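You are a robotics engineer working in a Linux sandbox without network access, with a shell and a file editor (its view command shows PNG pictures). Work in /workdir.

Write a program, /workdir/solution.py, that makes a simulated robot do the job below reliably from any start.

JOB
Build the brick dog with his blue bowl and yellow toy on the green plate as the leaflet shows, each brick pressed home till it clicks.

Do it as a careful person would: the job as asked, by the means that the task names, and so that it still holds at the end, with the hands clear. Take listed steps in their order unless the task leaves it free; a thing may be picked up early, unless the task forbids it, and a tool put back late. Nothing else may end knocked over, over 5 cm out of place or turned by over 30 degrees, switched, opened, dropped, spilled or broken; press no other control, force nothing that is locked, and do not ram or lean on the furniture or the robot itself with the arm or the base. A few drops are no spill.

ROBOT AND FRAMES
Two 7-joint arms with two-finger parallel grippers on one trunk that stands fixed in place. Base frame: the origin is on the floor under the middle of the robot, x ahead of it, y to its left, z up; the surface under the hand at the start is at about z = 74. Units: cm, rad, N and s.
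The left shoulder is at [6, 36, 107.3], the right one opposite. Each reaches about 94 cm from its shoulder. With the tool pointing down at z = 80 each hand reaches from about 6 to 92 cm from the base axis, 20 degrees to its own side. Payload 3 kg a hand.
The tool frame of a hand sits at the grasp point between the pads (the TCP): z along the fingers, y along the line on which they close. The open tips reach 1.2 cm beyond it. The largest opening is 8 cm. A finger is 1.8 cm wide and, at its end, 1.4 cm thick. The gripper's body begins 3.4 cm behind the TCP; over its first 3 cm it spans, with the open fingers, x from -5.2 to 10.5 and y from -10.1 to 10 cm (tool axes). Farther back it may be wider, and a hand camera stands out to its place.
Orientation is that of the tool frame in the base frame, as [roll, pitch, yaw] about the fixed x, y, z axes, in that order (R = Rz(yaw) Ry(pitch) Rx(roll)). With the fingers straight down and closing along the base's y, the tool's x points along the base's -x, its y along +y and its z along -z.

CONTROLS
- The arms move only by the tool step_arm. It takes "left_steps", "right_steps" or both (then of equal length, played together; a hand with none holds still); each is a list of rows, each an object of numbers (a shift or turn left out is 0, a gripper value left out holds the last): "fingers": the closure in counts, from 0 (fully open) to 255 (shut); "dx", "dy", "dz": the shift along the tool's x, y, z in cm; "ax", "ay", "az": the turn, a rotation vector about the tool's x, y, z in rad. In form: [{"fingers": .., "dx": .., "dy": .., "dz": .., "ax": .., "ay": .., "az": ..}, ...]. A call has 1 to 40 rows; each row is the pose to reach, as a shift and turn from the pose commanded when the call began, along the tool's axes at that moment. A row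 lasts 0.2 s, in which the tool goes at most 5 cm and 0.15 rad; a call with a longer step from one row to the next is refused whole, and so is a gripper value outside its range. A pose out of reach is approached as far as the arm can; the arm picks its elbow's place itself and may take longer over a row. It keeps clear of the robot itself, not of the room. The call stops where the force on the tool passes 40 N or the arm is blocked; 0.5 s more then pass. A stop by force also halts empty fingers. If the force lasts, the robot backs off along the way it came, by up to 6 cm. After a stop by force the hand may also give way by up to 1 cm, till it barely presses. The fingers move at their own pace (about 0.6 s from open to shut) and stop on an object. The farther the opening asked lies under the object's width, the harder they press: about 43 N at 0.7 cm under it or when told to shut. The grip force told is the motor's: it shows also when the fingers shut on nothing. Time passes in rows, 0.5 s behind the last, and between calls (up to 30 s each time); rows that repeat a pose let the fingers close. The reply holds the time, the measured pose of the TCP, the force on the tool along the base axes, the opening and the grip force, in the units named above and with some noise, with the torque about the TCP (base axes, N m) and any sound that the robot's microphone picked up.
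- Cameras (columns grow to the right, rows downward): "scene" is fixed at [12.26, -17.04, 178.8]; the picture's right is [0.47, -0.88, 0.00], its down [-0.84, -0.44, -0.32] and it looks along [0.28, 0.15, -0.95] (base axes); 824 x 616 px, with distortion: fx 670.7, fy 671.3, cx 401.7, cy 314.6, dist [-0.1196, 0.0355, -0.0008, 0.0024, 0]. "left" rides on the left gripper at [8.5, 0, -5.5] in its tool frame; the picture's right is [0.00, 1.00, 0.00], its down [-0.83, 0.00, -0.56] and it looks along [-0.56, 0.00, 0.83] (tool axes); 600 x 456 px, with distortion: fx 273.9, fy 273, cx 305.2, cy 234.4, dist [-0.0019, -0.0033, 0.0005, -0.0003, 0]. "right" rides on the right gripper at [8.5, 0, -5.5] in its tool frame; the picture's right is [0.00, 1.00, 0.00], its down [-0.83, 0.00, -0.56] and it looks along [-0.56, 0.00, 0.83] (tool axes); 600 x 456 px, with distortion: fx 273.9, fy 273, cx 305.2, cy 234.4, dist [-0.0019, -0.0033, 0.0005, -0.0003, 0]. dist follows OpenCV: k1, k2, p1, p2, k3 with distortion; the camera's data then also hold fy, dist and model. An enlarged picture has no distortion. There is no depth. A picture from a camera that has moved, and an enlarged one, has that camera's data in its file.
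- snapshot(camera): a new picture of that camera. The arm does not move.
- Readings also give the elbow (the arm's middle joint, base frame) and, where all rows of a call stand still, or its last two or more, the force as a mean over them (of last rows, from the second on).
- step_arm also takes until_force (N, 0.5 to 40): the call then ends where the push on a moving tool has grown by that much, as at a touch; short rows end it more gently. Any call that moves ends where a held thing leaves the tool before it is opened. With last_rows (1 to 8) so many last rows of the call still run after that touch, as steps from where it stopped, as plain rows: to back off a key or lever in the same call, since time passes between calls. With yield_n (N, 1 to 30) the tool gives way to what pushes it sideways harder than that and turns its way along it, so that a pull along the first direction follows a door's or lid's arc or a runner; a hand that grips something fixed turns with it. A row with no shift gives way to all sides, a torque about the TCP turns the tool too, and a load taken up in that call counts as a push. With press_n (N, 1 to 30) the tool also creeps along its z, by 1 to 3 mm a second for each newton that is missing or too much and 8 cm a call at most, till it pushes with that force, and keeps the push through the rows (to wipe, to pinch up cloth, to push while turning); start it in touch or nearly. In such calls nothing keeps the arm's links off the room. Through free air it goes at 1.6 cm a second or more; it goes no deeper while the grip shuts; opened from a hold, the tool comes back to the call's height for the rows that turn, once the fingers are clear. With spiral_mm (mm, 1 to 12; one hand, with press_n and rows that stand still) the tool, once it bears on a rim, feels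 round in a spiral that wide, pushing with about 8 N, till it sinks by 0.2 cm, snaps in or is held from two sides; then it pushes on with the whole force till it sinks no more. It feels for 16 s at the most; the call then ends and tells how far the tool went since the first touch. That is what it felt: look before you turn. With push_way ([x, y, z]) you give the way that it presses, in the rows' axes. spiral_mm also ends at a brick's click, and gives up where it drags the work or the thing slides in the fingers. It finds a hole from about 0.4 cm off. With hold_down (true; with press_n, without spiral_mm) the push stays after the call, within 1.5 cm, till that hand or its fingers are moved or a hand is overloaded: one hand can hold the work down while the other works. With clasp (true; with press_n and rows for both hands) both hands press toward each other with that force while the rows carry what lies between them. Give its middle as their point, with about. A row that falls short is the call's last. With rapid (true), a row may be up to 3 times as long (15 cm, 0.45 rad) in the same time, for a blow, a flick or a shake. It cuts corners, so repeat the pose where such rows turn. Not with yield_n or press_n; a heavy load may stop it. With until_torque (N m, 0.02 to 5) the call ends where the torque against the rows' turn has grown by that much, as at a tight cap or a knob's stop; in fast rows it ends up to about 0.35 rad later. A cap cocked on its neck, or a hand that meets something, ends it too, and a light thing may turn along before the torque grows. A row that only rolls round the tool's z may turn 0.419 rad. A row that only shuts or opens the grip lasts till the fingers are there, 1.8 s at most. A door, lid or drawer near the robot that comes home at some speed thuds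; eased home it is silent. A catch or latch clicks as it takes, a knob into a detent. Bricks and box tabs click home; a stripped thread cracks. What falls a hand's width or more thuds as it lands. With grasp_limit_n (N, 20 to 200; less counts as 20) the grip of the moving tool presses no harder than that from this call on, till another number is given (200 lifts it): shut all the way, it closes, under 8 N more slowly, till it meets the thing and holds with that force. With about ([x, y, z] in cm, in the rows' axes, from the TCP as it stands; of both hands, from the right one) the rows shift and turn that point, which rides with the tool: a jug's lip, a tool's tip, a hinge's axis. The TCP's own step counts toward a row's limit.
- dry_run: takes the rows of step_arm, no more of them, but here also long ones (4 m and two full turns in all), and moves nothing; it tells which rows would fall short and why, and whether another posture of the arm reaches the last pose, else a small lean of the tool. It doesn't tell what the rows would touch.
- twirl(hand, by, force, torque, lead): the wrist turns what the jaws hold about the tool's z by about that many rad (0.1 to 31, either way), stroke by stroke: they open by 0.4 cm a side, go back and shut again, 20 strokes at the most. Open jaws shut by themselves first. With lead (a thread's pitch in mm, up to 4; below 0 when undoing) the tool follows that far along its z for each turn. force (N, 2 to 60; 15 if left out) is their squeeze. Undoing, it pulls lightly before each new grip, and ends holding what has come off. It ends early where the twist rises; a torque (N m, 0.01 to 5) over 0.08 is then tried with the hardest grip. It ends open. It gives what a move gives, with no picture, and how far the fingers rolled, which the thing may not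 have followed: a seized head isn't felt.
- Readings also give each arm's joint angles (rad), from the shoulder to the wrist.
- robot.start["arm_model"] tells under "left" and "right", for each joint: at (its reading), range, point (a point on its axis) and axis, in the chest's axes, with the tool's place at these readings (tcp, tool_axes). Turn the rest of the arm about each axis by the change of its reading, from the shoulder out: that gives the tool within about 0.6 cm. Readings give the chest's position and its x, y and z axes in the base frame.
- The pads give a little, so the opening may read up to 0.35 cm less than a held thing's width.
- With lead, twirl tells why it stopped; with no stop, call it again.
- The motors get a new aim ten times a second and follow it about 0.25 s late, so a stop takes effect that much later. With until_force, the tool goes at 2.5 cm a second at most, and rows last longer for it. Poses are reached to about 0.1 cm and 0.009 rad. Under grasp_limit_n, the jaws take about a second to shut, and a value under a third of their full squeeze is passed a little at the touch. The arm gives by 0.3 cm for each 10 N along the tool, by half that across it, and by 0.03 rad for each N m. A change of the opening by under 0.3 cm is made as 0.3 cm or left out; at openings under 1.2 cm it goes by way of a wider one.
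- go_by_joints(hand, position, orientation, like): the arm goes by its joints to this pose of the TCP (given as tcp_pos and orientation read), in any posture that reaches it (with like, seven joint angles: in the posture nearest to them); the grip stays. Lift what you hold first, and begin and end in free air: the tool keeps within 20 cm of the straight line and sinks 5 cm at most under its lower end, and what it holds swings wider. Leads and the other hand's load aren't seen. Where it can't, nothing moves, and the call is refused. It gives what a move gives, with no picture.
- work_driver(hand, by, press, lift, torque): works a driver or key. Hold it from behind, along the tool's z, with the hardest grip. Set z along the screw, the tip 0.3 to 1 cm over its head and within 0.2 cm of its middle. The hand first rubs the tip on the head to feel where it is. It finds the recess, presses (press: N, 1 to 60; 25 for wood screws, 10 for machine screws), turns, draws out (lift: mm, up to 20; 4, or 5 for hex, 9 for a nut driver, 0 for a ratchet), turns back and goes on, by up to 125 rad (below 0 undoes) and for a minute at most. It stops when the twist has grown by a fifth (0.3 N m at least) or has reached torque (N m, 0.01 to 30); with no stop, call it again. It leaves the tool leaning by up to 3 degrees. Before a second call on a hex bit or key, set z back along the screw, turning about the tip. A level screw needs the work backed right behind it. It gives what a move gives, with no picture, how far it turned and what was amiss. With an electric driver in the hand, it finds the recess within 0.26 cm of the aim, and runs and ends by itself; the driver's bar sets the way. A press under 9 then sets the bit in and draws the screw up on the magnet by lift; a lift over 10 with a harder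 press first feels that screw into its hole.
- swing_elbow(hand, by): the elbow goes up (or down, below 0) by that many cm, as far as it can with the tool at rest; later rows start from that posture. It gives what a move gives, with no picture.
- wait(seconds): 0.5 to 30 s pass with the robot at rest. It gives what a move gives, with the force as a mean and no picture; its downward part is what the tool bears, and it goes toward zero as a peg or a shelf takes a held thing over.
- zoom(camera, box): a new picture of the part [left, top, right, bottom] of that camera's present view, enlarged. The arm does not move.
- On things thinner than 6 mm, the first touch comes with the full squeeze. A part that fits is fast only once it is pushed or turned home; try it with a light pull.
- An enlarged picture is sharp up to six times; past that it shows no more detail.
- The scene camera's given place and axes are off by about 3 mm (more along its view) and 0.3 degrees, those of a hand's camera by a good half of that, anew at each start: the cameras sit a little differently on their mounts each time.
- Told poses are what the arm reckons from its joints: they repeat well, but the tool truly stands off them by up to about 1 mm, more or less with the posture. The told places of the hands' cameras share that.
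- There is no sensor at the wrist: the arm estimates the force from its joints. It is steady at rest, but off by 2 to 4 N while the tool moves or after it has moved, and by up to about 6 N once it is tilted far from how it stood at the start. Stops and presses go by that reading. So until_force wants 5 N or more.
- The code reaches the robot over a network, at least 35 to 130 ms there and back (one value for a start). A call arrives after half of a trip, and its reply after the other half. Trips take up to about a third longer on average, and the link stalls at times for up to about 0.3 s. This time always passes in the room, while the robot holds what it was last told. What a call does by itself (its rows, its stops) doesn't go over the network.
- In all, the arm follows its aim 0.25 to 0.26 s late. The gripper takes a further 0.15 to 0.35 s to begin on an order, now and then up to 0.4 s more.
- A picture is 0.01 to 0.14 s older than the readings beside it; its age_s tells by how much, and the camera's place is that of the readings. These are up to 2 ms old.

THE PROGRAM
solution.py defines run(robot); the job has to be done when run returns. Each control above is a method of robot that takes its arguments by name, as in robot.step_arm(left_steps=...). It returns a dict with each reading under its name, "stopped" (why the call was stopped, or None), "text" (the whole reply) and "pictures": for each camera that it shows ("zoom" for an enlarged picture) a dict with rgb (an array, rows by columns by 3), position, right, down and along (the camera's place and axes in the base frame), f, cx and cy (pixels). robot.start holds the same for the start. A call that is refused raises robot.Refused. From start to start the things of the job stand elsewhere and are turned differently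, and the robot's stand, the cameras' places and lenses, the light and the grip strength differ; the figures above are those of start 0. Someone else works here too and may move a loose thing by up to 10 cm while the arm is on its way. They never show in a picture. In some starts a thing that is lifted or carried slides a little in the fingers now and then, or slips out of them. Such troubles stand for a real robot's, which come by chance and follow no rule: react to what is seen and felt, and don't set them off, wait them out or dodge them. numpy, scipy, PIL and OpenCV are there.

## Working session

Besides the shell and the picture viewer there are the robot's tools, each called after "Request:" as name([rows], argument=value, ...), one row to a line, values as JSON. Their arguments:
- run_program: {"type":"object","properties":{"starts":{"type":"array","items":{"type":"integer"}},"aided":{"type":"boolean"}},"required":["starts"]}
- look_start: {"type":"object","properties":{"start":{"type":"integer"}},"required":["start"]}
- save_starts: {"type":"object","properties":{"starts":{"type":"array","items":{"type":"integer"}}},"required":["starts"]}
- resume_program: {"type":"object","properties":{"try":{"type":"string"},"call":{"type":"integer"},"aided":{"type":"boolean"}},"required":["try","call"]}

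Start 0 reads:
t: 0.0
left_tcp_pos: [66.76, 16.67, 98.69]
left_orientation: [3.141, 0.0, -3.14]
left_wrist_force: [0.0, 0.0, 0.0]
left_wrist_torque: [0.0, 0.0, 0.0]
left_opening: 8.0
left_finger_force: 0.1
left_joint angles: [0.204, 0.353, 0.115, 1.817, -0.047, 0.976, 0.34]
left_elbow: [24.0, 31.3, 134.09]
right_tcp_pos: [55.78, -38.01, 103.16]
right_orientation: [-3.142, 0.0, -3.142]
right_wrist_force: [0.0, 0.0, 0.0]
right_wrist_torque: [0.0, 0.0, 0.0]
right_opening: 8.0
right_finger_force: 0.0
right_joint angles: [-0.058, -0.101, 0.017, 2.295, 0.002, 0.948, -0.042]
right_elbow: [11.0, -36.1, 139.6]
chest position: [0.02, -0.01, 107.32]
chest axes: [[1.0, 0.0004, 0.0], [-0.0004, 1.0, 0.0], [0.0, 0.0, 1.0]]
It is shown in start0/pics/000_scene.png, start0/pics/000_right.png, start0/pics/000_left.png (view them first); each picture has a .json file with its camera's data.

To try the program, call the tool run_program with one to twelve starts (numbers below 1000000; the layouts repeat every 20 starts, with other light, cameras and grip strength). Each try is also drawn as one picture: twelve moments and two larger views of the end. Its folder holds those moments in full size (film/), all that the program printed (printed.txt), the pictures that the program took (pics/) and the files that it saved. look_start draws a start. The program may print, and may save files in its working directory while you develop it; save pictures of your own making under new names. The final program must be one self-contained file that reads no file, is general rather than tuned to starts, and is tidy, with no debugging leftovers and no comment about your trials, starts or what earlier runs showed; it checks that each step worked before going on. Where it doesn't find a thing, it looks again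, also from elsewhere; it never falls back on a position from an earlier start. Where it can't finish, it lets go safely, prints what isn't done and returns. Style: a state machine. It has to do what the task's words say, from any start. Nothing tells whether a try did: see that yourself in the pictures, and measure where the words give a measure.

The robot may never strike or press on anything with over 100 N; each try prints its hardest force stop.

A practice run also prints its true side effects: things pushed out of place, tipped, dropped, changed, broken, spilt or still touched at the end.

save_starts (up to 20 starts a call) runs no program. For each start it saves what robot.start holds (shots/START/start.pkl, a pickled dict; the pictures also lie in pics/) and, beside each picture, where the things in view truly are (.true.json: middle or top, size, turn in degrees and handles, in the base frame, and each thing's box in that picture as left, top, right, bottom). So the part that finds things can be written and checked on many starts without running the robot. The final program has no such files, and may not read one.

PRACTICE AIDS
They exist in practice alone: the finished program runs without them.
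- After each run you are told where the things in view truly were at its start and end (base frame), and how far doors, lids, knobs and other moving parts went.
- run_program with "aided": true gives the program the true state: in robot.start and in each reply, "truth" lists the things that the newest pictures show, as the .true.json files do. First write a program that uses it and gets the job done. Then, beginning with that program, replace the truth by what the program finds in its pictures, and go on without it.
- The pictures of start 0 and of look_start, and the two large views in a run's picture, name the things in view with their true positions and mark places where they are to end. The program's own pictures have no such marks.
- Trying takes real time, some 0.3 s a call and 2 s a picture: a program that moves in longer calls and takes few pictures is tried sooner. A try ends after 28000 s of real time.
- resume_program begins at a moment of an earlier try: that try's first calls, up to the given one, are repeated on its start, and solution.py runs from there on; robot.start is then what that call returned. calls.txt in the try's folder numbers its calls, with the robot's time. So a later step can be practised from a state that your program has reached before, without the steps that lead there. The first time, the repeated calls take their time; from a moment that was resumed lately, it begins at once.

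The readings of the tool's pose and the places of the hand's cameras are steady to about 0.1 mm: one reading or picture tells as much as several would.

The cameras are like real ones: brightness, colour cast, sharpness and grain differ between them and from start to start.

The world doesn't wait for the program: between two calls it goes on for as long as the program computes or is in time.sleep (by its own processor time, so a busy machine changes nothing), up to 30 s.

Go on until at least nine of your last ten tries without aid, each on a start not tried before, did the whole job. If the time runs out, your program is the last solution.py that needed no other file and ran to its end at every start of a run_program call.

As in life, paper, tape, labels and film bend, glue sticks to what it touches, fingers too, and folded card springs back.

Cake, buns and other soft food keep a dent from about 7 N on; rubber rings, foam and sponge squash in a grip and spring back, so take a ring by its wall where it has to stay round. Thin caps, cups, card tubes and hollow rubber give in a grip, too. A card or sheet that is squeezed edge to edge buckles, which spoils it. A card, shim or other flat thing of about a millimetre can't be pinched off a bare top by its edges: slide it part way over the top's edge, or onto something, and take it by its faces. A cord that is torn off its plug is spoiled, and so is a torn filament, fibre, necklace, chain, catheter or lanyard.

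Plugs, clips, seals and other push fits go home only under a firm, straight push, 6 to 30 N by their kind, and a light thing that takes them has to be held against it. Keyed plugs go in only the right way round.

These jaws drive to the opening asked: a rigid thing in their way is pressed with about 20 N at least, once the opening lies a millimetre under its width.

```bash
cd /workdir; ls -laR . | head -50; cat start0/pics/*.json; nproc; free -g; python3 -c "import cv2, scipy, numpy; print(cv2.__version__, scipy.__version__, numpy.__version__)"
```

```text
.:
total 16
drwxr-xr-x  4 agent agent 4096 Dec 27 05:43 .
drwxr-xr-x 22 root  root  4096 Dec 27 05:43 ..
drwxr-xr-x  2 agent agent 4096 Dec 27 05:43 pics
drwxr-xr-x  3 agent agent 4096 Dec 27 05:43 start0

./pics:
total 8
drwxr-xr-x 2 agent agent 4096 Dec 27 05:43 .
drwxr-xr-x 4 agent agent 4096 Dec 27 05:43 ..

./start0:
total 12
drwxr-xr-x 3 agent agent 4096 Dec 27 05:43 .
drwxr-xr-x 4 agent agent 4096 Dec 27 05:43 ..
drwxr-xr-x 2 agent agent 4096 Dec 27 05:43 pics

./start0/pics:
total 1496
drwxr-xr-x 2 agent agent   4096 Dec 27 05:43 .
drwxr-xr-x 3 agent agent   4096 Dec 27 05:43 ..
-rw-r--r-- 1 agent agent    274 Jan  1  1970 000_left.json
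-rw-r--r-- 1 agent agent 347639 Jan  1  1970 000_left.png
-rw-r--r-- 1 agent agent    275 Jan  1  1970 000_right.json
-rw-r--r-- 1 agent agent 412609 Jan  1  1970 000_right.png
-rw-r--r-- 1 agent agent    274 Jan  1  1970 000_scene.json
-rw-r--r-- 1 agent agent 748084 Jan  1  1970 000_scene.png
{"position": [58.27, 16.71, 104.12], "right": [-0.0013, 1.0, -0.0001], "down": [0.8276, 0.0011, 0.5613], "along": [0.5613, 0.0005, -0.8276], "f": 273.9, "cx": 305.2, "cy": 234.4, "fy": 273.0, "dist": [-0.0019, -0.0033, 0.0005, -0.0003, 0], "model": "radial", "age_s": 0.129}{"position": [47.22, -37.98, 108.67], "right": [-0.0012, 1.0, -0.0003], "down": [0.8274, 0.0012, 0.5617], "along": [0.5617, 0.0005, -0.8274], "f": 273.9, "cx": 305.2, "cy": 234.4, "fy": 273.0, "dist": [-0.0019, -0.0033, 0.0005, -0.0003, 0], "model": "radial", "age_s": 0.122}{"position": [12.26, -17.04, 178.8], "right": [0.4665, -0.8845, 0.0], "down": [-0.8377, -0.4418, -0.3212], "along": [0.2841, 0.1498, -0.947], "f": 670.7, "cx": 401.7, "cy": 314.6, "fy": 671.3, "dist": [-0.1196, 0.0355, -0.0008, 0.0024, 0], "model": "radial", "age_s": 0.113}2
               total        used        free      shared  buff/cache   available
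Mem:               3           0           3           0           0           3
Swap:              0           0           0
4.12.0 1.16.1 2.3.5
```

View /workdir/start0/pics/000_scene.png

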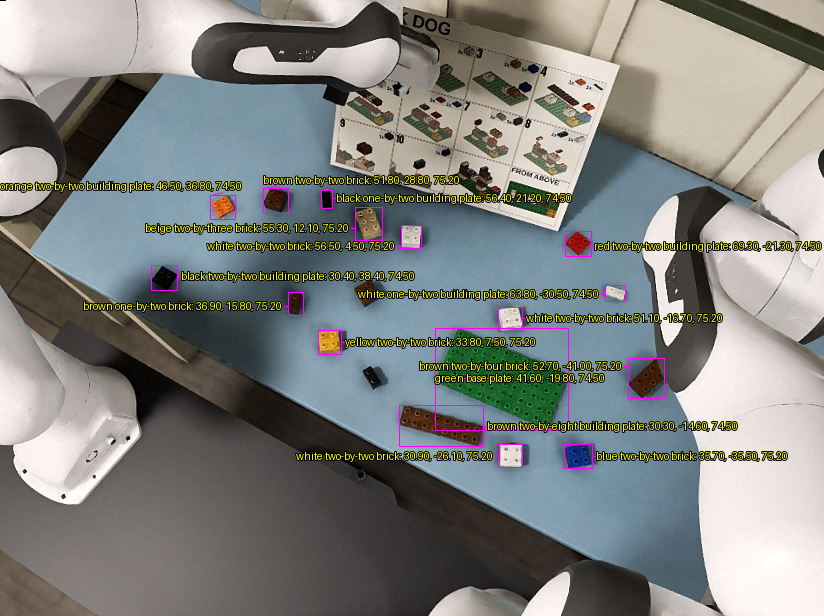

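View /workdir/start0/pics/000_right.png

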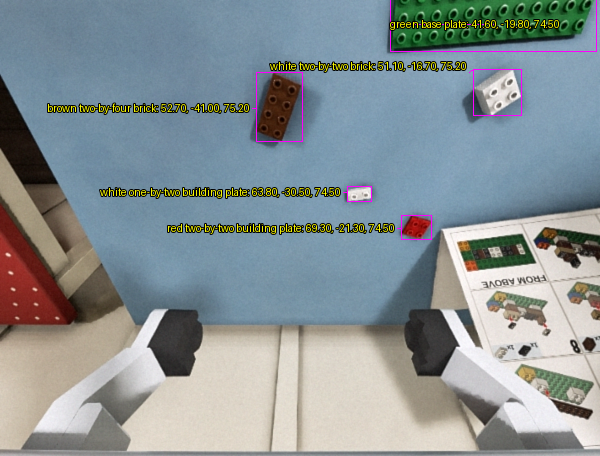

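View /workdir/start0/pics/000_left.png

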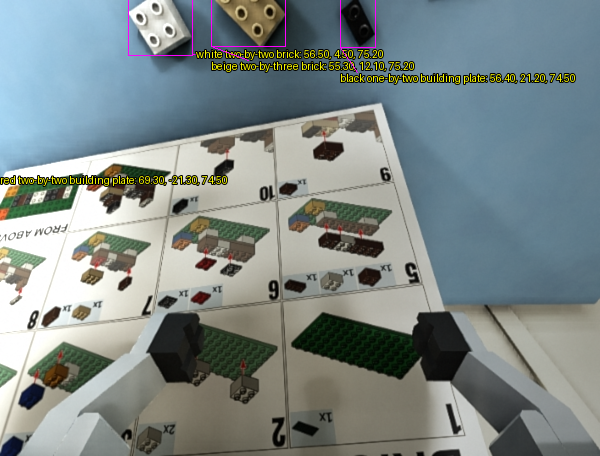

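Request:
save_starts(starts=[0,1,2,3,4,5,6,7,8,9,10,11,12,13,14,15,16,17,18,19])

```text
shots/0: start.pkl, pics/000_scene.true.json, pics/000_right.true.json, pics/000_left.true.json
shots/1: start.pkl, pics/000_scene.true.json, pics/000_right.true.json, pics/000_left.true.json
shots/2: start.pkl, pics/000_scene.true.json, pics/000_right.true.json, pics/000_left.true.json
shots/3: start.pkl, pics/000_scene.true.json, pics/000_right.true.json, pics/000_left.true.json
shots/4: start.pkl, pics/000_scene.true.json, pics/000_right.true.json, pics/000_left.true.json
shots/5: start.pkl, pics/000_scene.true.json, pics/000_right.true.json, pics/000_left.true.json
shots/6: start.pkl, pics/000_scene.true.json, pics/000_right.true.json, pics/000_left.true.json
shots/7: start.pkl, pics/000_scene.true.json, pics/000_right.true.json, pics/000_left.true.json
shots/8: start.pkl, pics/000_scene.true.json, pics/000_right.true.json, pics/000_left.true.json
shots/9: start.pkl, pics/000_scene.true.json, pics/000_right.true.json, pics/000_left.true.json
shots/10: start.pkl, pics/000_scene.true.json, pics/000_right.true.json, pics/000_left.true.json
shots/11: start.pkl, pics/000_scene.true.json, pics/000_right.true.json, pics/000_left.true.json
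shots/12: start.pkl, pics/000_scene.true.json, pics/000_right.true.json, pics/000_left.true.json
shots/13: start.pkl, pics/000_scene.true.json, pics/000_right.true.json, pics/000_left.true.json
shots/14: start.pkl, pics/000_scene.true.json, pics/000_right.true.json, pics/000_left.true.json
shots/15: start.pkl, pics/000_scene.true.json, pics/000_right.true.json, pics/000_left.true.json
shots/16: start.pkl, pics/000_scene.true.json, pics/000_right.true.json, pics/000_left.true.json
shots/17: start.pkl, pics/000_scene.true.json, pics/000_right.true.json, pics/000_left.true.json
shots/18: start.pkl, pics/000_scene.true.json, pics/000_right.true.json, pics/000_left.true.json
shots/19: start.pkl, pics/000_scene.true.json, pics/000_right.true.json, pics/000_left.true.json
```

```bash
cd /workdir; ls -la shots/0 shots/0/pics; cat shots/0/pics/000_scene.true.json; python3 -c "
import pickle
s=pickle.load(open('shots/0/start.pkl','rb'))
for k,v in s.items():
    if k=='pictures':
        for c,p in v.items(): print(c,{a:(b if a!='rgb' else b.shape) for a,b in p.items()})
    else: print(k,':',v)
"
```

```text
shots/0:
total 3108
drwxr-xr-x  3 agent agent    4096 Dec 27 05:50 .
drwxr-xr-x 22 agent agent    4096 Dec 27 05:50 ..
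drwxr-xr-x  2 agent agent    4096 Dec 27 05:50 pics
-rw-r--r--  1 agent agent 3169334 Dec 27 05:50 start.pkl

shots/0/pics:
total 1520
drwxr-xr-x 2 agent agent   4096 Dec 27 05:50 .
drwxr-xr-x 3 agent agent   4096 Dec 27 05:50 ..
-rw-r--r-- 1 agent agent    274 Jan  1  1970 000_left.json
-rw-r--r-- 1 agent agent 351476 Jan  1  1970 000_left.png
-rw-r--r-- 1 agent agent   2494 Jan  1  1970 000_left.true.json
-rw-r--r-- 1 agent agent    275 Jan  1  1970 000_right.json
-rw-r--r-- 1 agent agent 424476 Jan  1  1970 000_right.png
-rw-r--r-- 1 agent agent   2526 Jan  1  1970 000_right.true.json
-rw-r--r-- 1 agent agent    274 Jan  1  1970 000_scene.json
-rw-r--r-- 1 agent agent 742216 Jan  1  1970 000_scene.png
-rw-r--r-- 1 agent agent   2849 Jan  1  1970 000_scene.true.json
{"time_s": 0.0, "things": [{"name": "green base plate", "centre": [41.6, -19.8, 74.5], "size": [19.2, 9.6, 1.1], "yaw": 94.0, "tilt": 0, "foot_top_z": [74.0, 75.1], "box": [435, 328, 568, 430]}, {"name": "white two-by-two brick", "centre": [30.9, -26.1, 75.2], "size": [3.2, 3.2, 2.3], "yaw": 114.0, "tilt": 0, "foot_top_z": [74.0, 76.3], "box": [499, 444, 522, 467]}, {"name": "white two-by-two brick", "centre": [56.5, 4.5, 75.2], "size": [3.2, 3.2, 2.3], "yaw": -66.0, "tilt": 0, "foot_top_z": [74.0, 76.3], "box": [401, 225, 421, 248]}, {"name": "blue two-by-two brick", "centre": [35.7, -35.5, 75.2], "size": [3.2, 3.2, 2.3], "yaw": -54.0, "tilt": 0, "foot_top_z": [74.0, 76.3], "box": [564, 444, 592, 468]}, {"name": "yellow two-by-two brick", "centre": [33.8, 7.5, 75.2], "size": [3.2, 3.2, 2.3], "yaw": 35.0, "tilt": 0, "foot_top_z": [74.0, 76.3], "box": [318, 330, 341, 354]}, {"name": "brown two-by-eight building plate", "centre": [30.3, -14.6, 74.5], "size": [12.8, 3.2, 1.1], "yaw": -77.0, "tilt": 0, "foot_top_z":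 [74.0, 75.1], "box": [399, 405, 483, 446]}, {"name": "orange two-by-two building plate", "centre": [46.5, 36.8, 74.5], "size": [3.2, 3.2, 1.1], "yaw": -29.0, "tilt": 0, "foot_top_z": [74.0, 75.1], "box": [210, 195, 235, 219]}, {"name": "brown two-by-four brick", "centre": [52.7, -41.0, 75.2], "size": [6.4, 3.2, 2.3], "yaw": -22.0, "tilt": 0, "foot_top_z": [74.0, 76.3], "box": [628, 358, 664, 398]}, {"name": "white two-by-two brick", "centre": [51.1, -16.7, 75.2], "size": [3.2, 3.2, 2.3], "yaw": 38.0, "tilt": 0, "foot_top_z": [74.0, 76.3], "box": [498, 307, 522, 331]}, {"name": "brown two-by-two brick", "centre": [51.8, 28.8, 75.2], "size": [3.2, 3.2, 2.3], "yaw": -171.0, "tilt": 0, "foot_top_z": [74.0, 76.3], "box": [263, 188, 288, 213]}, {"name": "black two-by-two building plate", "centre": [30.4, 38.4, 74.5], "size": [3.2, 3.2, 1.1], "yaw": -2.0, "tilt": 0, "foot_top_z": [74.0, 75.1], "box": [151, 265, 177, 290]}, {"name": "red two-by-two building plate", "centre": [69.3, -21.3, 74.5], "size": [3.2, 3.2, 1.1], "yaw": -107.0, "tilt": 0, "foot_top_z": [74.0, 75.1], "box": [565, 231, 591, 256]}, {"name": "brown one-by-two brick", "centre": [36.9, 15.8, 75.2], "size": [3.2, 1.6, 2.3], "yaw": 15.0, "tilt": 0, "foot_top_z": [74.0, 76.3], "box": [288, 292, 303, 315]}, {"name": "beige two-by-three brick", "centre": [55.3, 12.1, 75.2], "size": [4.8, 3.2, 2.3], "yaw": 47.0, "tilt": 0, "foot_top_z": [74.0, 76.3], "box": [355, 207, 382, 240]}, {"name": "white one-by-two building plate", "centre": [63.8, -30.5, 74.5], "size": [3.2, 1.6, 1.1], "yaw": 99.0, "tilt": 0, "foot_top_z": [74.0, 75.1], "box": [605, 285, 625, 301]}, {"name": "black one-by-two building plate", "centre": [56.4, 21.2, 74.5], "size": [3.2, 1.6, 1.1], "yaw": 36.0, "tilt": 0, "foot_top_z": [74.0, 75.1], "box": [321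, 190, 332, 208]}]}stopped : None
text : t: 0.0
left_tcp_pos: [66.76, 16.67, 98.69]
left_orientation: [3.141, 0.0, -3.14]
left_wrist_force: [0.0, 0.0, 0.0]
left_wrist_torque: [0.0, 0.0, 0.0]
left_opening: 8.0
left_finger_force: 0.1
left_joint angles: [0.204, 0.353, 0.115, 1.817, -0.047, 0.976, 0.34]
left_elbow: [24.0, 31.3, 134.09]
right_tcp_pos: [55.78, -38.01, 103.16]
right_orientation: [-3.142, 0.0, -3.142]
right_wrist_force: [0.0, 0.0, 0.0]
right_wrist_torque: [0.0, 0.0, 0.0]
right_opening: 8.0
right_finger_force: 0.0
right_joint angles: [-0.058, -0.101, 0.017, 2.295, 0.002, 0.948, -0.042]
right_elbow: [11.0, -36.1, 139.6]
chest position: [0.02, -0.01, 107.32]
chest axes: [[1.0, 0.0004, 0.0], [-0.0004, 1.0, 0.0], [0.0, 0.0, 1.0]]
t : 0.0
left_tcp_pos : [66.76, 16.67, 98.69]
left_orientation : [3.141, 0.0, -3.14]
left_wrist_force : [0.0, 0.0, 0.0]
left_wrist_torque : [0.0, 0.0, 0.0]
left_opening : 8.0
left_finger_force : 0.1
left_joint angles : [0.204, 0.353, 0.115, 1.817, -0.047, 0.976, 0.34]
left_elbow : [24.0, 31.3, 134.09]
right_tcp_pos : [55.78, -38.01, 103.16]
right_orientation : [-3.142, 0.0, -3.142]
right_wrist_force : [0.0, 0.0, 0.0]
right_wrist_torque : [0.0, 0.0, 0.0]
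right_opening : 8.0
right_finger_force : 0.0
right_joint angles : [-0.058, -0.101, 0.017, 2.295, 0.002, 0.948, -0.042]
right_elbow : [11.0, -36.1, 139.6]
chest position : [0.02, -0.01, 107.32]
chest axes : [[1.0, 0.0004, 0.0], [-0.0004, 1.0, 0.0], [0.0, 0.0, 1.0]]
scene {'position': array([ 12.26, -17.04, 178.8 ]), 'right': array([ 0.4665, -0.8845,  0.    ]), 'down': array([-0.8377, -0.4418, -0.3212]), 'along': array([ 0.2841,  0.1498, -0.947 ]), 'f': 670.7, 'cx': 401.7, 'cy': 314.6, 'fy': 671.3, 'dist': array([-0.1196,  0.0355, -0.0008,  0.0024,  0.    ]), 'model': 'radial', 'age_s': 0.113, 'rgb': (616, 824, 3)}
right {'position': array([ 47.22, -37.98, 108.67]), 'right': array([-1.2e-03,  1.0e+00, -3.0e-04]), 'down': array([0.8274, 0.0012, 0.5617]), 'along': array([ 5.617e-01,  5.000e-04, -8.274e-01]), 'f': 273.9, 'cx': 305.2, 'cy': 234.4, 'fy': 273.0, 'dist': array([-0.0019, -0.0033,  0.0005, -0.0003,  0.    ]), 'model': 'radial', 'age_s': 0.122, 'rgb': (456, 600, 3)}
left {'position': array([ 58.27,  16.71, 104.12]), 'right': array([-1.3e-03,  1.0e+00, -1.0e-04]), 'down': array([0.8276, 0.0011, 0.5613]), 'along': array([ 5.613e-01,  5.000e-04, -8.276e-01]), 'f': 273.9, 'cx': 305.2, 'cy': 234.4, 'fy': 273.0, 'dist': array([-0.0019, -0.0033,  0.0005, -0.0003,  0.    ]), 'model': 'radial', 'age_s': 0.129, 'rgb': (456, 600, 3)}
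arm_model : {'left': {'at': [0.20455, 0.35238, 0.11467, 1.81724, -0.04747, 0.97512, 0.33982], 'range': [[-2.86234, 2.86234], [-1.72788, 1.72788], [-2.86234, 2.86234], [0.10472, 3.03687], [-2.86234, 2.86234], [-0.57596, 3.12414], [-3.64774, 2.07694]], 'point': [[6.0, 36.0, 0.0], [6.0, 36.0, 0.0], [16.68, 33.78, 29.66], [24.02, 31.3, 26.83], [58.48, 19.56, 12.09], [58.48, 19.56, 12.09], [66.78, 16.63, 1.39]], 'axis': [[0.0, 0.0, -1.0], [0.2032, 0.9791, 0.0], [-0.3379, 0.0701, -0.9386], [0.307, 0.9509, -0.0395], [-0.7804, 0.2753, 0.5614], [0.3325, 0.9431, -0.0003], [0.0004, 0.0001, 1.0]], 'slides': [False, False, False, False, False, False, False], 'tcp': [66.77, 16.63, -8.61], 'tool_axes': [[-1.0, -0.0008, 0.0004], [-0.0008, 1.0, -0.0001], [-0.0004, -0.0001, -1.0]]}, 'right': {'at': [-0.05829, -0.10158, 0.01728, 2.29493, 0.00209, 0.94859, -0.04259], 'range': [[-2.86234, 2.86234], [-1.72788, 1.72788], [-2.86234, 2.86234], [0.10472, 3.03687], [-2.86234, 2.86234], [-0.57596, 3.12414], [-3.64774, 2.07694]], 'point': [[6.0, -36.0, 0.0], [6.0, -36.0, 0.0], [2.8, -35.81, 31.44], [11.0, -36.15, 32.27], [46.98, -37.65, 16.59], [46.98, -37.65, 16.59], [55.76, -38.02, 5.88]], 'axis': [[0.0, 0.0, 1.0], [0.0582, 0.9983, 0.0], [-0.1013, 0.0059, 0.9948], [0.041, 0.9992, -0.0018], [0.8117, -0.0343, -0.5831], [0.0422, 0.9991, -0.0001], [-0.0003, -0.0001, -1.0]], 'slides': [False, False, False, False, False, False, False], 'tcp': [55.76, -38.02, -4.12], 'tool_axes': [[-1.0, -0.0004, 0.0003], [-0.0004, 1.0, -0.0001], [-0.0003, -0.0001, -1.0]]}}
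```

View /workdir/shots/0/pics/000_scene.png

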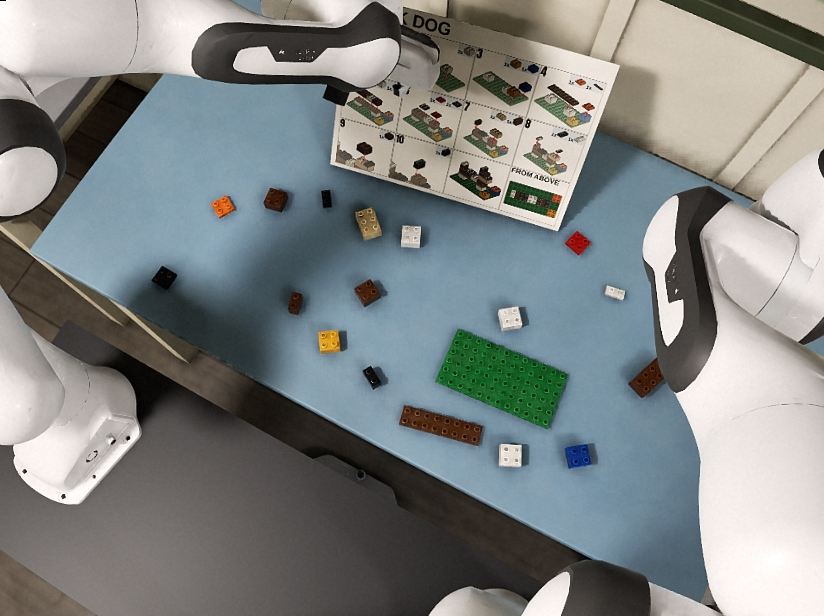

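```bash
cd /workdir; mkdir -p work; cat > work/mont.py <<'E'
import cv2, numpy as np, sys
def mont(files, cols, out, scale=1.0):
    ims=[cv2.imread(f) if isinstance(f,str) else f for f in files]
    h=max(i.shape[0] for i in ims); w=max(i.shape[1] for i in ims)
    rows=(len(ims)+cols-1)//cols
    M=np.zeros((rows*h,cols*w,3),np.uint8)
    for k,i in enumerate(ims):
        M[(k//cols)*h:(k//cols)*h+i.shape[0],(k%cols)*w:(k%cols)*w+i.shape[1]]=i
    if scale!=1: M=cv2.resize(M,None,fx=scale,fy=scale,interpolation=cv2.INTER_AREA if scale<1 else cv2.INTER_CUBIC)
    cv2.imwrite(out,M)
E
cd work; python3 -c "
from mont import mont
for k in range(5):
    mont([f'../shots/{i}/pics/000_scene.png' for i in range(4*k,4*k+4)],2,f'm{k}.png')
"
cd ..; python3 -c "
import json,collections
for i in range(20):
    T={}
    for c in ['scene','left','right']:
        for t in json.load(open(f'shots/{i}/pics/000_{c}.true.json'))['things']:
            T[(t['name'],tuple(t['centre']))]=t
    cnt=collections.Counter(k[0].replace('-by-','x').replace('two','2').replace('one','1').replace('three','3').replace('four','4').replace('eight','8').replace('building ','') for k in T)
    g=[t for t in T.values() if 'green' in t['name']]
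    print(i,len(T),[(t['centre'],t['yaw']) for t in g],sorted(cnt.items()))
"
```

```text
0 16 [([41.6, -19.8, 74.5], 94.0)] [('beige 2x3 brick', 1), ('black 1x2 plate', 1), ('black 2x2 plate', 1), ('blue 2x2 brick', 1), ('brown 1x2 brick', 1), ('brown 2x2 brick', 1), ('brown 2x4 brick', 1), ('brown 2x8 plate', 1), ('green base plate', 1), ('orange 2x2 plate', 1), ('red 2x2 plate', 1), ('white 1x2 plate', 1), ('white 2x2 brick', 3), ('yellow 2x2 brick', 1)]
1 16 [([41.7, -22.4, 74.5], -161.0)] [('beige 2x3 brick', 1), ('black 1x2 plate', 1), ('black 2x2 plate', 1), ('blue 2x2 brick', 1), ('brown 1x2 brick', 1), ('brown 2x2 brick', 1), ('brown 2x4 brick', 1), ('brown 2x8 plate', 1), ('green base plate', 1), ('orange 2x2 plate', 1), ('red 2x2 plate', 1), ('white 1x2 plate', 1), ('white 2x2 brick', 3), ('yellow 2x2 brick', 1)]
2 16 [([45.3, -21.6, 74.5], -140.0)] [('black 1x2 brick', 1), ('black 2x2 plate', 1), ('blue 2x2 brick', 1), ('brown 2x2 brick', 2), ('brown 2x4 brick', 1), ('brown 2x8 plate', 1), ('green base plate', 1), ('leaflet', 1), ('orange 2x2 plate', 1), ('red 2x2 plate', 1), ('white 1x2 plate', 1), ('white 2x2 brick', 3), ('yellow 2x2 brick', 1)]
3 16 [([46.5, -10.5, 74.5], -107.0)] [('beige 2x3 brick', 1), ('black 1x2 plate', 1), ('black 2x2 plate', 1), ('blue 2x2 brick', 1), ('brown 1x2 brick', 1), ('brown 2x2 brick', 1), ('brown 2x4 brick', 1), ('brown 2x8 plate', 1), ('green base plate', 1), ('orange 2x2 plate', 1), ('red 2x2 plate', 1), ('white 1x2 plate', 1), ('white 2x2 brick', 3), ('yellow 2x2 brick', 1)]
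4 16 [([55.9, 2.9, 74.5], 87.0)] [('beige 2x3 brick', 1), ('black 1x2 plate', 1), ('black 2x2 plate', 1), ('blue 2x2 brick', 1), ('brown 1x2 brick', 1), ('brown 2x2 brick', 1), ('brown 2x4 brick', 1), ('brown 2x8 plate', 1), ('green base plate', 1), ('orange 2x2 plate', 1), ('red 2x2 plate', 1), ('white 1x2 plate', 1), ('white 2x2 brick', 3), ('yellow 2x2 brick', 1)]
5 16 [([49.5, -8.8, 74.5], -108.0)] [('beige 2x3 brick', 1), ('black 1x2 plate', 1), ('black 2x2 plate', 1), ('blue 2x2 brick', 1), ('brown 1x2 brick', 1), ('brown 2x2 brick', 1), ('brown 2x4 brick', 1), ('brown 2x8 plate', 1), ('green base plate', 1), ('orange 2x2 plate', 1), ('red 2x2 plate', 1), ('white 1x2 plate', 1), ('white 2x2 brick', 3), ('yellow 2x2 brick', 1)]
6 16 [([47.2, -16.0, 74.5], 162.0)] [('beige 2x3 brick', 1), ('black 1x2 plate', 1), ('black 2x2 plate', 1), ('blue 2x2 brick', 1), ('brown 1x2 brick', 1), ('brown 2x2 brick', 1), ('brown 2x4 brick', 1), ('brown 2x8 plate', 1), ('green base plate', 1), ('orange 2x2 plate', 1), ('red 2x2 plate', 1), ('white 1x2 plate', 1), ('white 2x2 brick', 3), ('yellow 2x2 brick', 1)]
7 16 [([57.2, -7.6, 74.5], 6.0)] [('beige 2x3 brick', 1), ('black 1x2 plate', 1), ('black 2x2 plate', 1), ('blue 2x2 brick', 1), ('brown 1x2 brick', 1), ('brown 2x2 brick', 1), ('brown 2x4 brick', 1), ('brown 2x8 plate', 1), ('green base plate', 1), ('orange 2x2 plate', 1), ('red 2x2 plate', 1), ('white 1x2 plate', 1), ('white 2x2 brick', 3), ('yellow 2x2 brick', 1)]
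8 16 [([42.0, -13.4, 74.5], -92.0)] [('beige 2x3 brick', 1), ('black 1x2 plate', 1), ('black 2x2 plate', 1), ('blue 2x2 brick', 1), ('brown 1x2 brick', 1), ('brown 2x2 brick', 1), ('brown 2x4 brick', 1), ('brown 2x8 plate', 1), ('green base plate', 1), ('orange 2x2 plate', 1), ('red 2x2 plate', 1), ('white 1x2 plate', 1), ('white 2x2 brick', 3), ('yellow 2x2 brick', 1)]
9 16 [([55.4, -3.1, 74.5], -98.0)] [('beige 2x3 brick', 1), ('black 1x2 plate', 1), ('black 2x2 plate', 1), ('blue 2x2 brick', 1), ('brown 1x2 brick', 1), ('brown 2x2 brick', 1), ('brown 2x4 brick', 1), ('brown 2x8 plate', 1), ('green base plate', 1), ('orange 2x2 plate', 1), ('red 2x2 plate', 1), ('white 1x2 plate', 1), ('white 2x2 brick', 3), ('yellow 2x2 brick', 1)]
10 16 [([62.7, -17.0, 74.5], 87.0)] [('beige 2x3 brick', 1), ('black 1x2 plate', 1), ('black 2x2 plate', 1), ('blue 2x2 brick', 1), ('brown 1x2 brick', 1), ('brown 2x2 brick', 1), ('brown 2x4 brick', 1), ('brown 2x8 plate', 1), ('green base plate', 1), ('orange 2x2 plate', 1), ('red 2x2 plate', 1), ('white 1x2 plate', 1), ('white 2x2 brick', 3), ('yellow 2x2 brick', 1)]
11 16 [([41.9, -31.3, 74.5], -175.0)] [('beige 2x3 brick', 1), ('black 1x2 plate', 1), ('black 2x2 plate', 1), ('blue 2x2 brick', 1), ('brown 1x2 brick', 1), ('brown 2x2 brick', 1), ('brown 2x4 brick', 1), ('brown 2x8 plate', 1), ('green base plate', 1), ('orange 2x2 plate', 1), ('red 2x2 plate', 1), ('white 1x2 plate', 1), ('white 2x2 brick', 3), ('yellow 2x2 brick', 1)]
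12 16 [([63.0, -24.3, 74.5], 170.0)] [('beige 2x3 brick', 1), ('black 1x2 plate', 1), ('black 2x2 plate', 1), ('blue 2x2 brick', 1), ('brown 1x2 brick', 1), ('brown 2x2 brick', 1), ('brown 2x4 brick', 1), ('brown 2x8 plate', 1), ('green base plate', 1), ('orange 2x2 plate', 1), ('red 2x2 plate', 1), ('white 1x2 plate', 1), ('white 2x2 brick', 3), ('yellow 2x2 brick', 1)]
13 16 [([46.2, -14.8, 74.5], -166.0)] [('beige 2x3 brick', 1), ('black 1x2 plate', 1), ('black 2x2 plate', 1), ('blue 2x2 brick', 1), ('brown 1x2 brick', 1), ('brown 2x2 brick', 1), ('brown 2x4 brick', 1), ('brown 2x8 plate', 1), ('green base plate', 1), ('orange 2x2 plate', 1), ('red 2x2 plate', 1), ('white 1x2 plate', 1), ('white 2x2 brick', 3), ('yellow 2x2 brick', 1)]
14 16 [([49.3, -30.4, 74.5], -174.0)] [('beige 2x3 brick', 1), ('black 1x2 plate', 1), ('black 2x2 plate', 1), ('blue 2x2 brick', 1), ('brown 1x2 brick', 1), ('brown 2x2 brick', 1), ('brown 2x4 brick', 1), ('brown 2x8 plate', 1), ('green base plate', 1), ('orange 2x2 plate', 1), ('red 2x2 plate', 1), ('white 1x2 plate', 1), ('white 2x2 brick', 3), ('yellow 2x2 brick', 1)]
15 16 [([40.3, -17.5, 74.5], -100.0)] [('beige 2x3 brick', 1), ('black 1x2 plate', 1), ('black 2x2 plate', 1), ('blue 2x2 brick', 1), ('brown 1x2 brick', 1), ('brown 2x2 brick', 1), ('brown 2x4 brick', 1), ('brown 2x8 plate', 1), ('green base plate', 1), ('orange 2x2 plate', 1), ('red 2x2 plate', 1), ('white 1x2 plate', 1), ('white 2x2 brick', 3), ('yellow 2x2 brick', 1)]
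16 16 [([49.5, -18.6, 74.5], -25.0)] [('beige 2x3 brick', 1), ('black 1x2 plate', 1), ('black 2x2 plate', 1), ('blue 2x2 brick', 1), ('brown 1x2 brick', 1), ('brown 2x2 brick', 1), ('brown 2x4 brick', 1), ('brown 2x8 plate', 1), ('green base plate', 1), ('orange 2x2 plate', 1), ('red 2x2 plate', 1), ('white 1x2 plate', 1), ('white 2x2 brick', 3), ('yellow 2x2 brick', 1)]
17 16 [([41.4, -17.4, 74.5], -3.0)] [('beige 2x3 brick', 1), ('black 1x2 plate', 1), ('black 2x2 plate', 1), ('blue 2x2 brick', 1), ('brown 1x2 brick', 1), ('brown 2x2 brick', 1), ('brown 2x4 brick', 1), ('brown 2x8 plate', 1), ('green base plate', 1), ('orange 2x2 plate', 1), ('red 2x2 plate', 1), ('white 1x2 plate', 1), ('white 2x2 brick', 3), ('yellow 2x2 brick', 1)]
18 16 [([47.2, -14.8, 74.5], 97.0)] [('beige 2x3 brick', 1), ('black 1x2 plate', 1), ('black 2x2 plate', 1), ('blue 2x2 brick', 1), ('brown 1x2 brick', 1), ('brown 2x2 brick', 1), ('brown 2x4 brick', 1), ('brown 2x8 plate', 1), ('green base plate', 1), ('orange 2x2 plate', 1), ('red 2x2 plate', 1), ('white 1x2 plate', 1), ('white 2x2 brick', 3), ('yellow 2x2 brick', 1)]
19 16 [([58.2, -13.0, 74.5], -172.0)] [('beige 2x3 brick', 1), ('black 1x2 plate', 1), ('black 2x2 plate', 1), ('blue 2x2 brick', 1), ('brown 1x2 brick', 1), ('brown 2x2 brick', 1), ('brown 2x4 brick', 1), ('brown 2x8 plate', 1), ('green base plate', 1), ('orange 2x2 plate', 1), ('red 2x2 plate', 1), ('white 1x2 plate', 1), ('white 2x2 brick', 3), ('yellow 2x2 brick', 1)]
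```

View /workdir/work/m0.png

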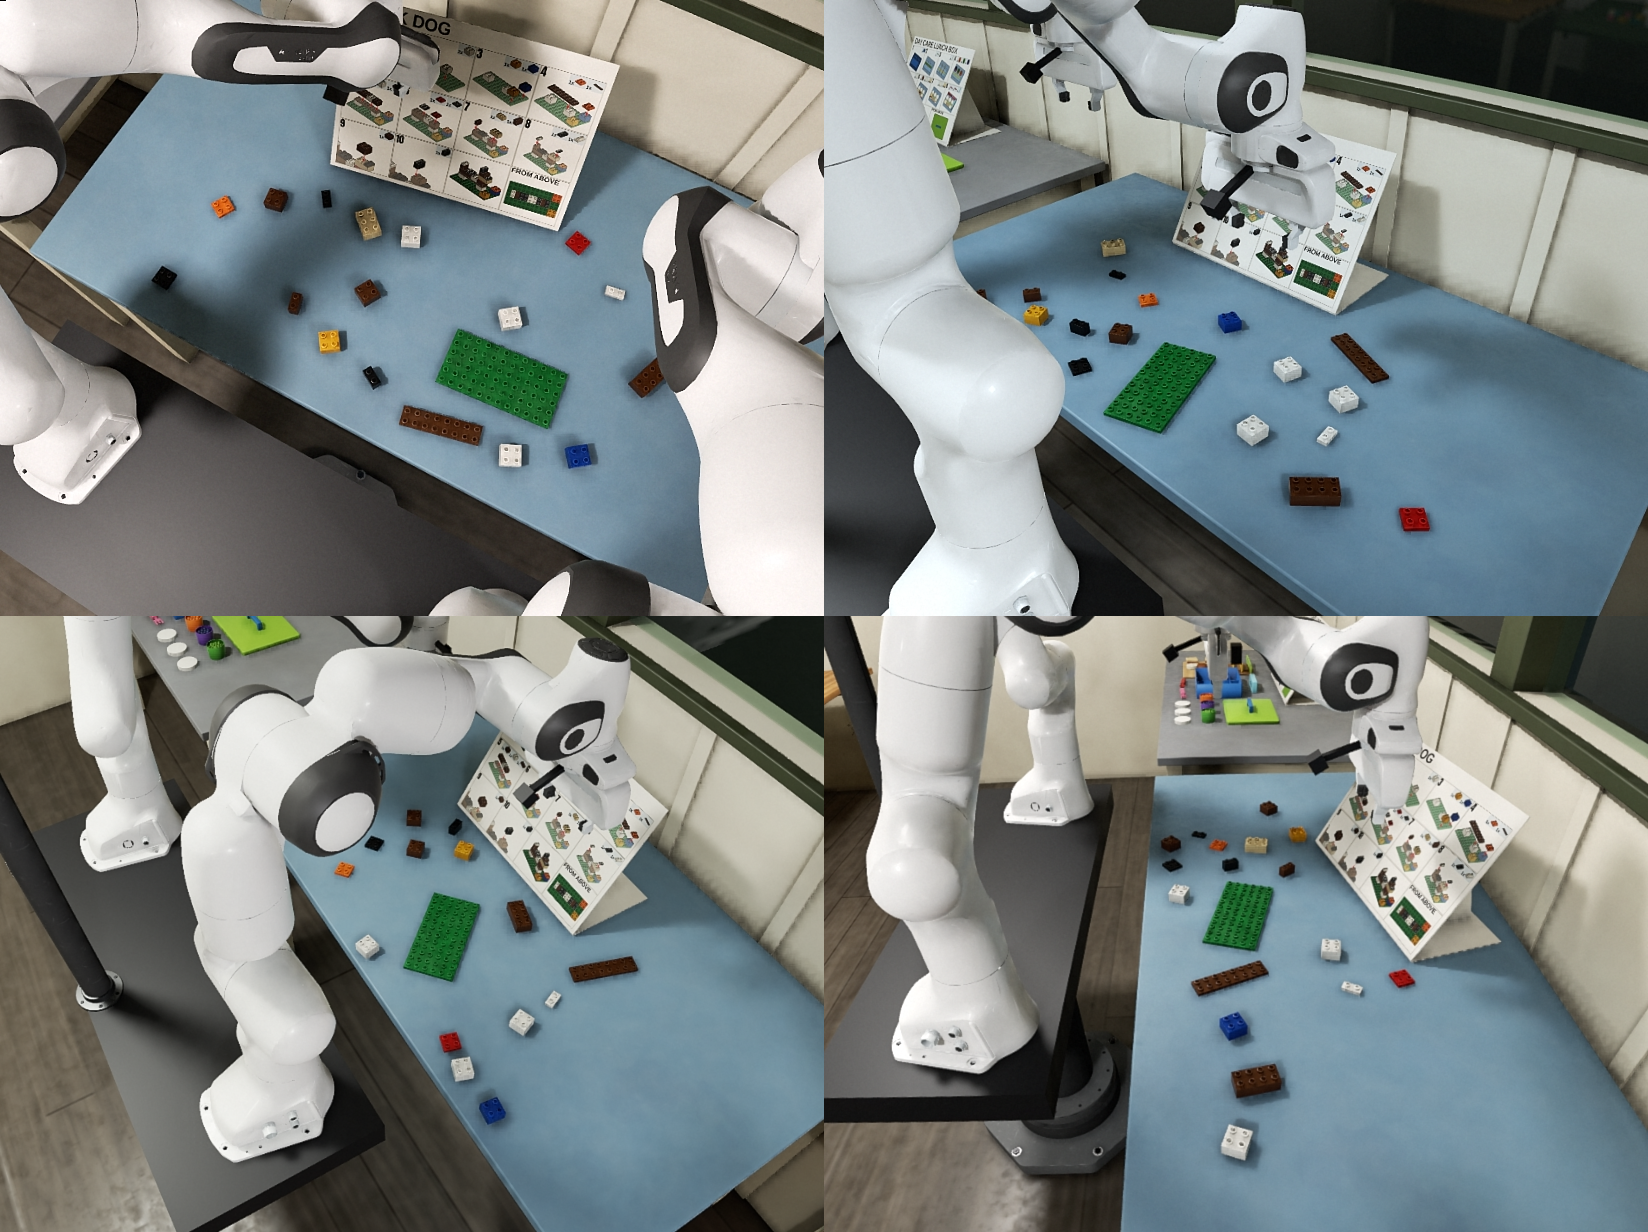

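```bash
cd /workdir/work; python3 -c "
from mont import mont
mont([f'../shots/{i}/pics/000_scene.png' for i in range(4,12)],3,'m1.png',0.75)
mont([f'../shots/{i}/pics/000_scene.png' for i in range(12,20)],3,'m2.png',0.75)
"
cd ..; python3 -c "
import json,pickle,numpy as np
P=[]
for i in range(20):
    s=pickle.load(open(f'shots/{i}/start.pkl','rb'))
    p=s['pictures']
    print(i,s['left_tcp_pos'],s['right_tcp_pos'],s['chest position'],p['scene']['position'],p['scene']['f'],p['scene']['rgb'].shape,p['left']['f'],p['right']['f'],p['left']['rgb'].shape, p['left']['position']-s['left_tcp_pos'],p['left']['along'])
    for c in ['scene','left','right']:
        for t in json.load(open(f'shots/{i}/pics/000_{c}.true.json'))['things']:
            if t['name']=='leaflet':print(t)
            else: P.append(t['centre']+t['foot_top_z'])
P=np.array(P);print(P.min(0),P.max(0))
"
```

```text
0 [66.76, 16.67, 98.69] [55.78, -38.01, 103.16] [0.02, -0.01, 107.32] [ 12.26 -17.04 178.8 ] 670.7 (616, 824, 3) 273.9 273.9 (456, 600, 3) [-8.49  0.04  5.43] [ 5.613e-01  5.000e-04 -8.276e-01]
1 [61.3, 19.33, 106.69] [53.0, -31.99, 100.05] [0.01, -0.0, 107.31] [ -9.9  -82.12 139.45] 654.2 (616, 824, 3) 273.9 273.9 (456, 600, 3) [-8.45  0.01  5.44] [ 0.5621 -0.0011 -0.8271]
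2 [61.62, 13.28, 103.41] [61.01, -30.7, 107.63] [0.02, 0.01, 107.31] [ -6.05 -91.58 188.96] 742.7 (616, 824, 3) 273.9 273.9 (456, 600, 3) [-8.46  0.02  5.42] [ 5.620e-01 -7.000e-04 -8.271e-01]
{'name': 'leaflet', 'centre': [77.0, -13.7, 87.3], 'size': [42.0, 19.3, 26.5], 'yaw': -91.0, 'tilt': 0, 'foot_top_z': [74.0, 100.5], 'box': [457, 114, 669, 320]}
{'name': 'leaflet', 'centre': [77.0, -13.7, 87.3], 'size': [42.0, 19.3, 26.5], 'yaw': -91.0, 'tilt': 0, 'foot_top_z': [74.0, 100.5], 'box': [-11, 176, 270, 457]}
{'name': 'leaflet', 'centre': [77.0, -13.7, 87.3], 'size': [42.0, 19.3, 26.5], 'yaw': -91.0, 'tilt': 0, 'foot_top_z': [74.0, 100.5], 'box': [262, 168, 621, 414]}
3 [43.84, 27.32, 105.99] [66.27, -15.18, 99.71] [-0.01, -0.01, 107.31] [ 38.29 -96.03 140.57] 569.5 (616, 824, 3) 273.9 273.9 (456, 600, 3) [-8.43 -0.07  5.43] [ 0.5627  0.0009 -0.8267]
4 [64.0, 25.33, 106.27] [50.61, -20.21, 101.82] [-0.01, -0.02, 107.32] [ 17.53 -94.82 177.92] 742.7 (616, 824, 3) 273.9 273.9 (456, 600, 3) [-8.57 -0.01  5.44] [ 0.5633 -0.0018 -0.8263]
5 [52.45, 18.68, 106.86] [60.94, -28.95, 97.58] [-0.0, 0.0, 107.29] [  5.06 -81.47 123.55] 702.0 (616, 824, 3) 273.9 273.9 (456, 600, 3) [-8.55 -0.03  5.47] [ 0.563  -0.0021 -0.8265]
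6 [54.4, 20.56, 99.99] [52.56, -18.16, 108.06] [-0.02, -0.0, 107.3] [ 17.47 -63.81 160.91] 718.2 (616, 824, 3) 273.9 273.9 (456, 600, 3) [-8.51  0.12  5.45] [ 5.620e-01 -2.000e-04 -8.272e-01]
7 [54.17, 20.81, 105.48] [52.56, -25.05, 100.11] [0.03, 0.01, 107.29] [ 12.99 -68.3  158.95] 731.9 (616, 824, 3) 273.9 273.9 (456, 600, 3) [-8.43  0.01  5.39] [ 5.632e-01  7.000e-04 -8.263e-01]
8 [62.27, 14.69, 97.54] [52.39, -32.08, 99.67] [0.0, -0.0, 107.3] [  26.35 -132.76  136.92] 742.7 (616, 824, 3) 273.9 273.9 (456, 600, 3) [-8.51  0.07  5.4 ] [ 5.629e-01  2.000e-04 -8.266e-01]
9 [55.59, 27.58, 103.05] [49.02, -20.66, 100.07] [-0.0, 0.01, 107.31] [  7.27  74.41 108.02] 731.2 (616, 824, 3) 273.9 273.9 (456, 600, 3) [-8.61  0.01  5.43] [ 5.630e-01  4.000e-04 -8.265e-01]
10 [56.22, 24.73, 103.0] [53.98, -30.17, 108.27] [-0.02, 0.0, 107.31] [ 11.03  68.5  153.61] 623.4 (616, 824, 3) 273.9 273.9 (456, 600, 3) [-8.47  0.09  5.49] [ 0.5581 -0.     -0.8298]
11 [63.06, 17.11, 106.87] [54.48, -33.63, 101.66] [-0.01, -0.01, 107.29] [ -1.72 -78.31 141.42] 635.1 (616, 824, 3) 273.9 273.9 (456, 600, 3) [-8.54  0.06  5.43] [ 5.632e-01  6.000e-04 -8.263e-01]
12 [50.4, 11.44, 99.65] [44.31, -32.42, 107.59] [-0.01, 0.01, 107.31] [ 15.81 -76.03 161.49] 655.4 (616, 824, 3) 273.9 273.9 (456, 600, 3) [-8.59 -0.04  5.42] [ 0.5608  0.0015 -0.828 ]
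13 [61.47, 17.53, 108.46] [51.87, -34.94, 105.91] [0.01, -0.0, 107.29] [  2.02 -81.41 140.62] 583.8 (616, 824, 3) 273.9 273.9 (456, 600, 3) [-8.52 -0.07  5.42] [ 5.642e-01  6.000e-04 -8.256e-01]
14 [53.71, 1.7, 100.08] [37.47, -43.95, 101.97] [0.03, 0.01, 107.31] [   5.26 -131.9   160.11] 742.7 (616, 824, 3) 273.9 273.9 (456, 600, 3) [-8.52 -0.1   5.4 ] [ 5.619e-01 -7.000e-04 -8.272e-01]
15 [63.45, 17.8, 107.1] [49.93, -22.89, 100.54] [-0.0, -0.01, 107.32] [-12.62  25.38 158.84] 742.7 (616, 824, 3) 273.9 273.9 (456, 600, 3) [-8.54 -0.02  5.43] [ 5.615e-01  1.000e-04 -8.275e-01]
16 [51.25, 7.63, 97.79] [46.89, -34.57, 104.56] [-0.02, -0.01, 107.31] [ 43.61 -46.69 182.84] 527.1 (616, 824, 3) 273.9 273.9 (456, 600, 3) [-8.58  0.    5.42] [ 5.622e-01  7.000e-04 -8.271e-01]
17 [49.08, 22.77, 106.58] [51.37, -12.24, 105.08] [-0.01, -0.01, 107.3] [ 35.   -75.51 150.25] 577.7 (616, 824, 3) 273.9 273.9 (456, 600, 3) [-8.54  0.04  5.43] [ 0.5637 -0.0017 -0.8259]
18 [61.84, 26.78, 99.99] [51.66, -16.89, 102.75] [0.01, 0.0, 107.31] [ 20.79 -77.33 137.95] 572.3 (616, 824, 3) 273.9 273.9 (456, 600, 3) [-8.56 -0.03  5.4 ] [ 0.5642  0.     -0.8256]
19 [64.69, 18.64, 98.09] [49.48, -21.59, 104.53] [0.0, 0.0, 107.28] [  8.39  61.02 138.33] 705.7 (616, 824, 3) 273.9 273.9 (456, 600, 3) [-8.44  0.02  5.43] [ 5.624e-01 -3.000e-04 -8.269e-01]
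[ 27.4 -67.   74.5  74.   75.1] [76.1 48.1 75.2 74.  76.3]
```

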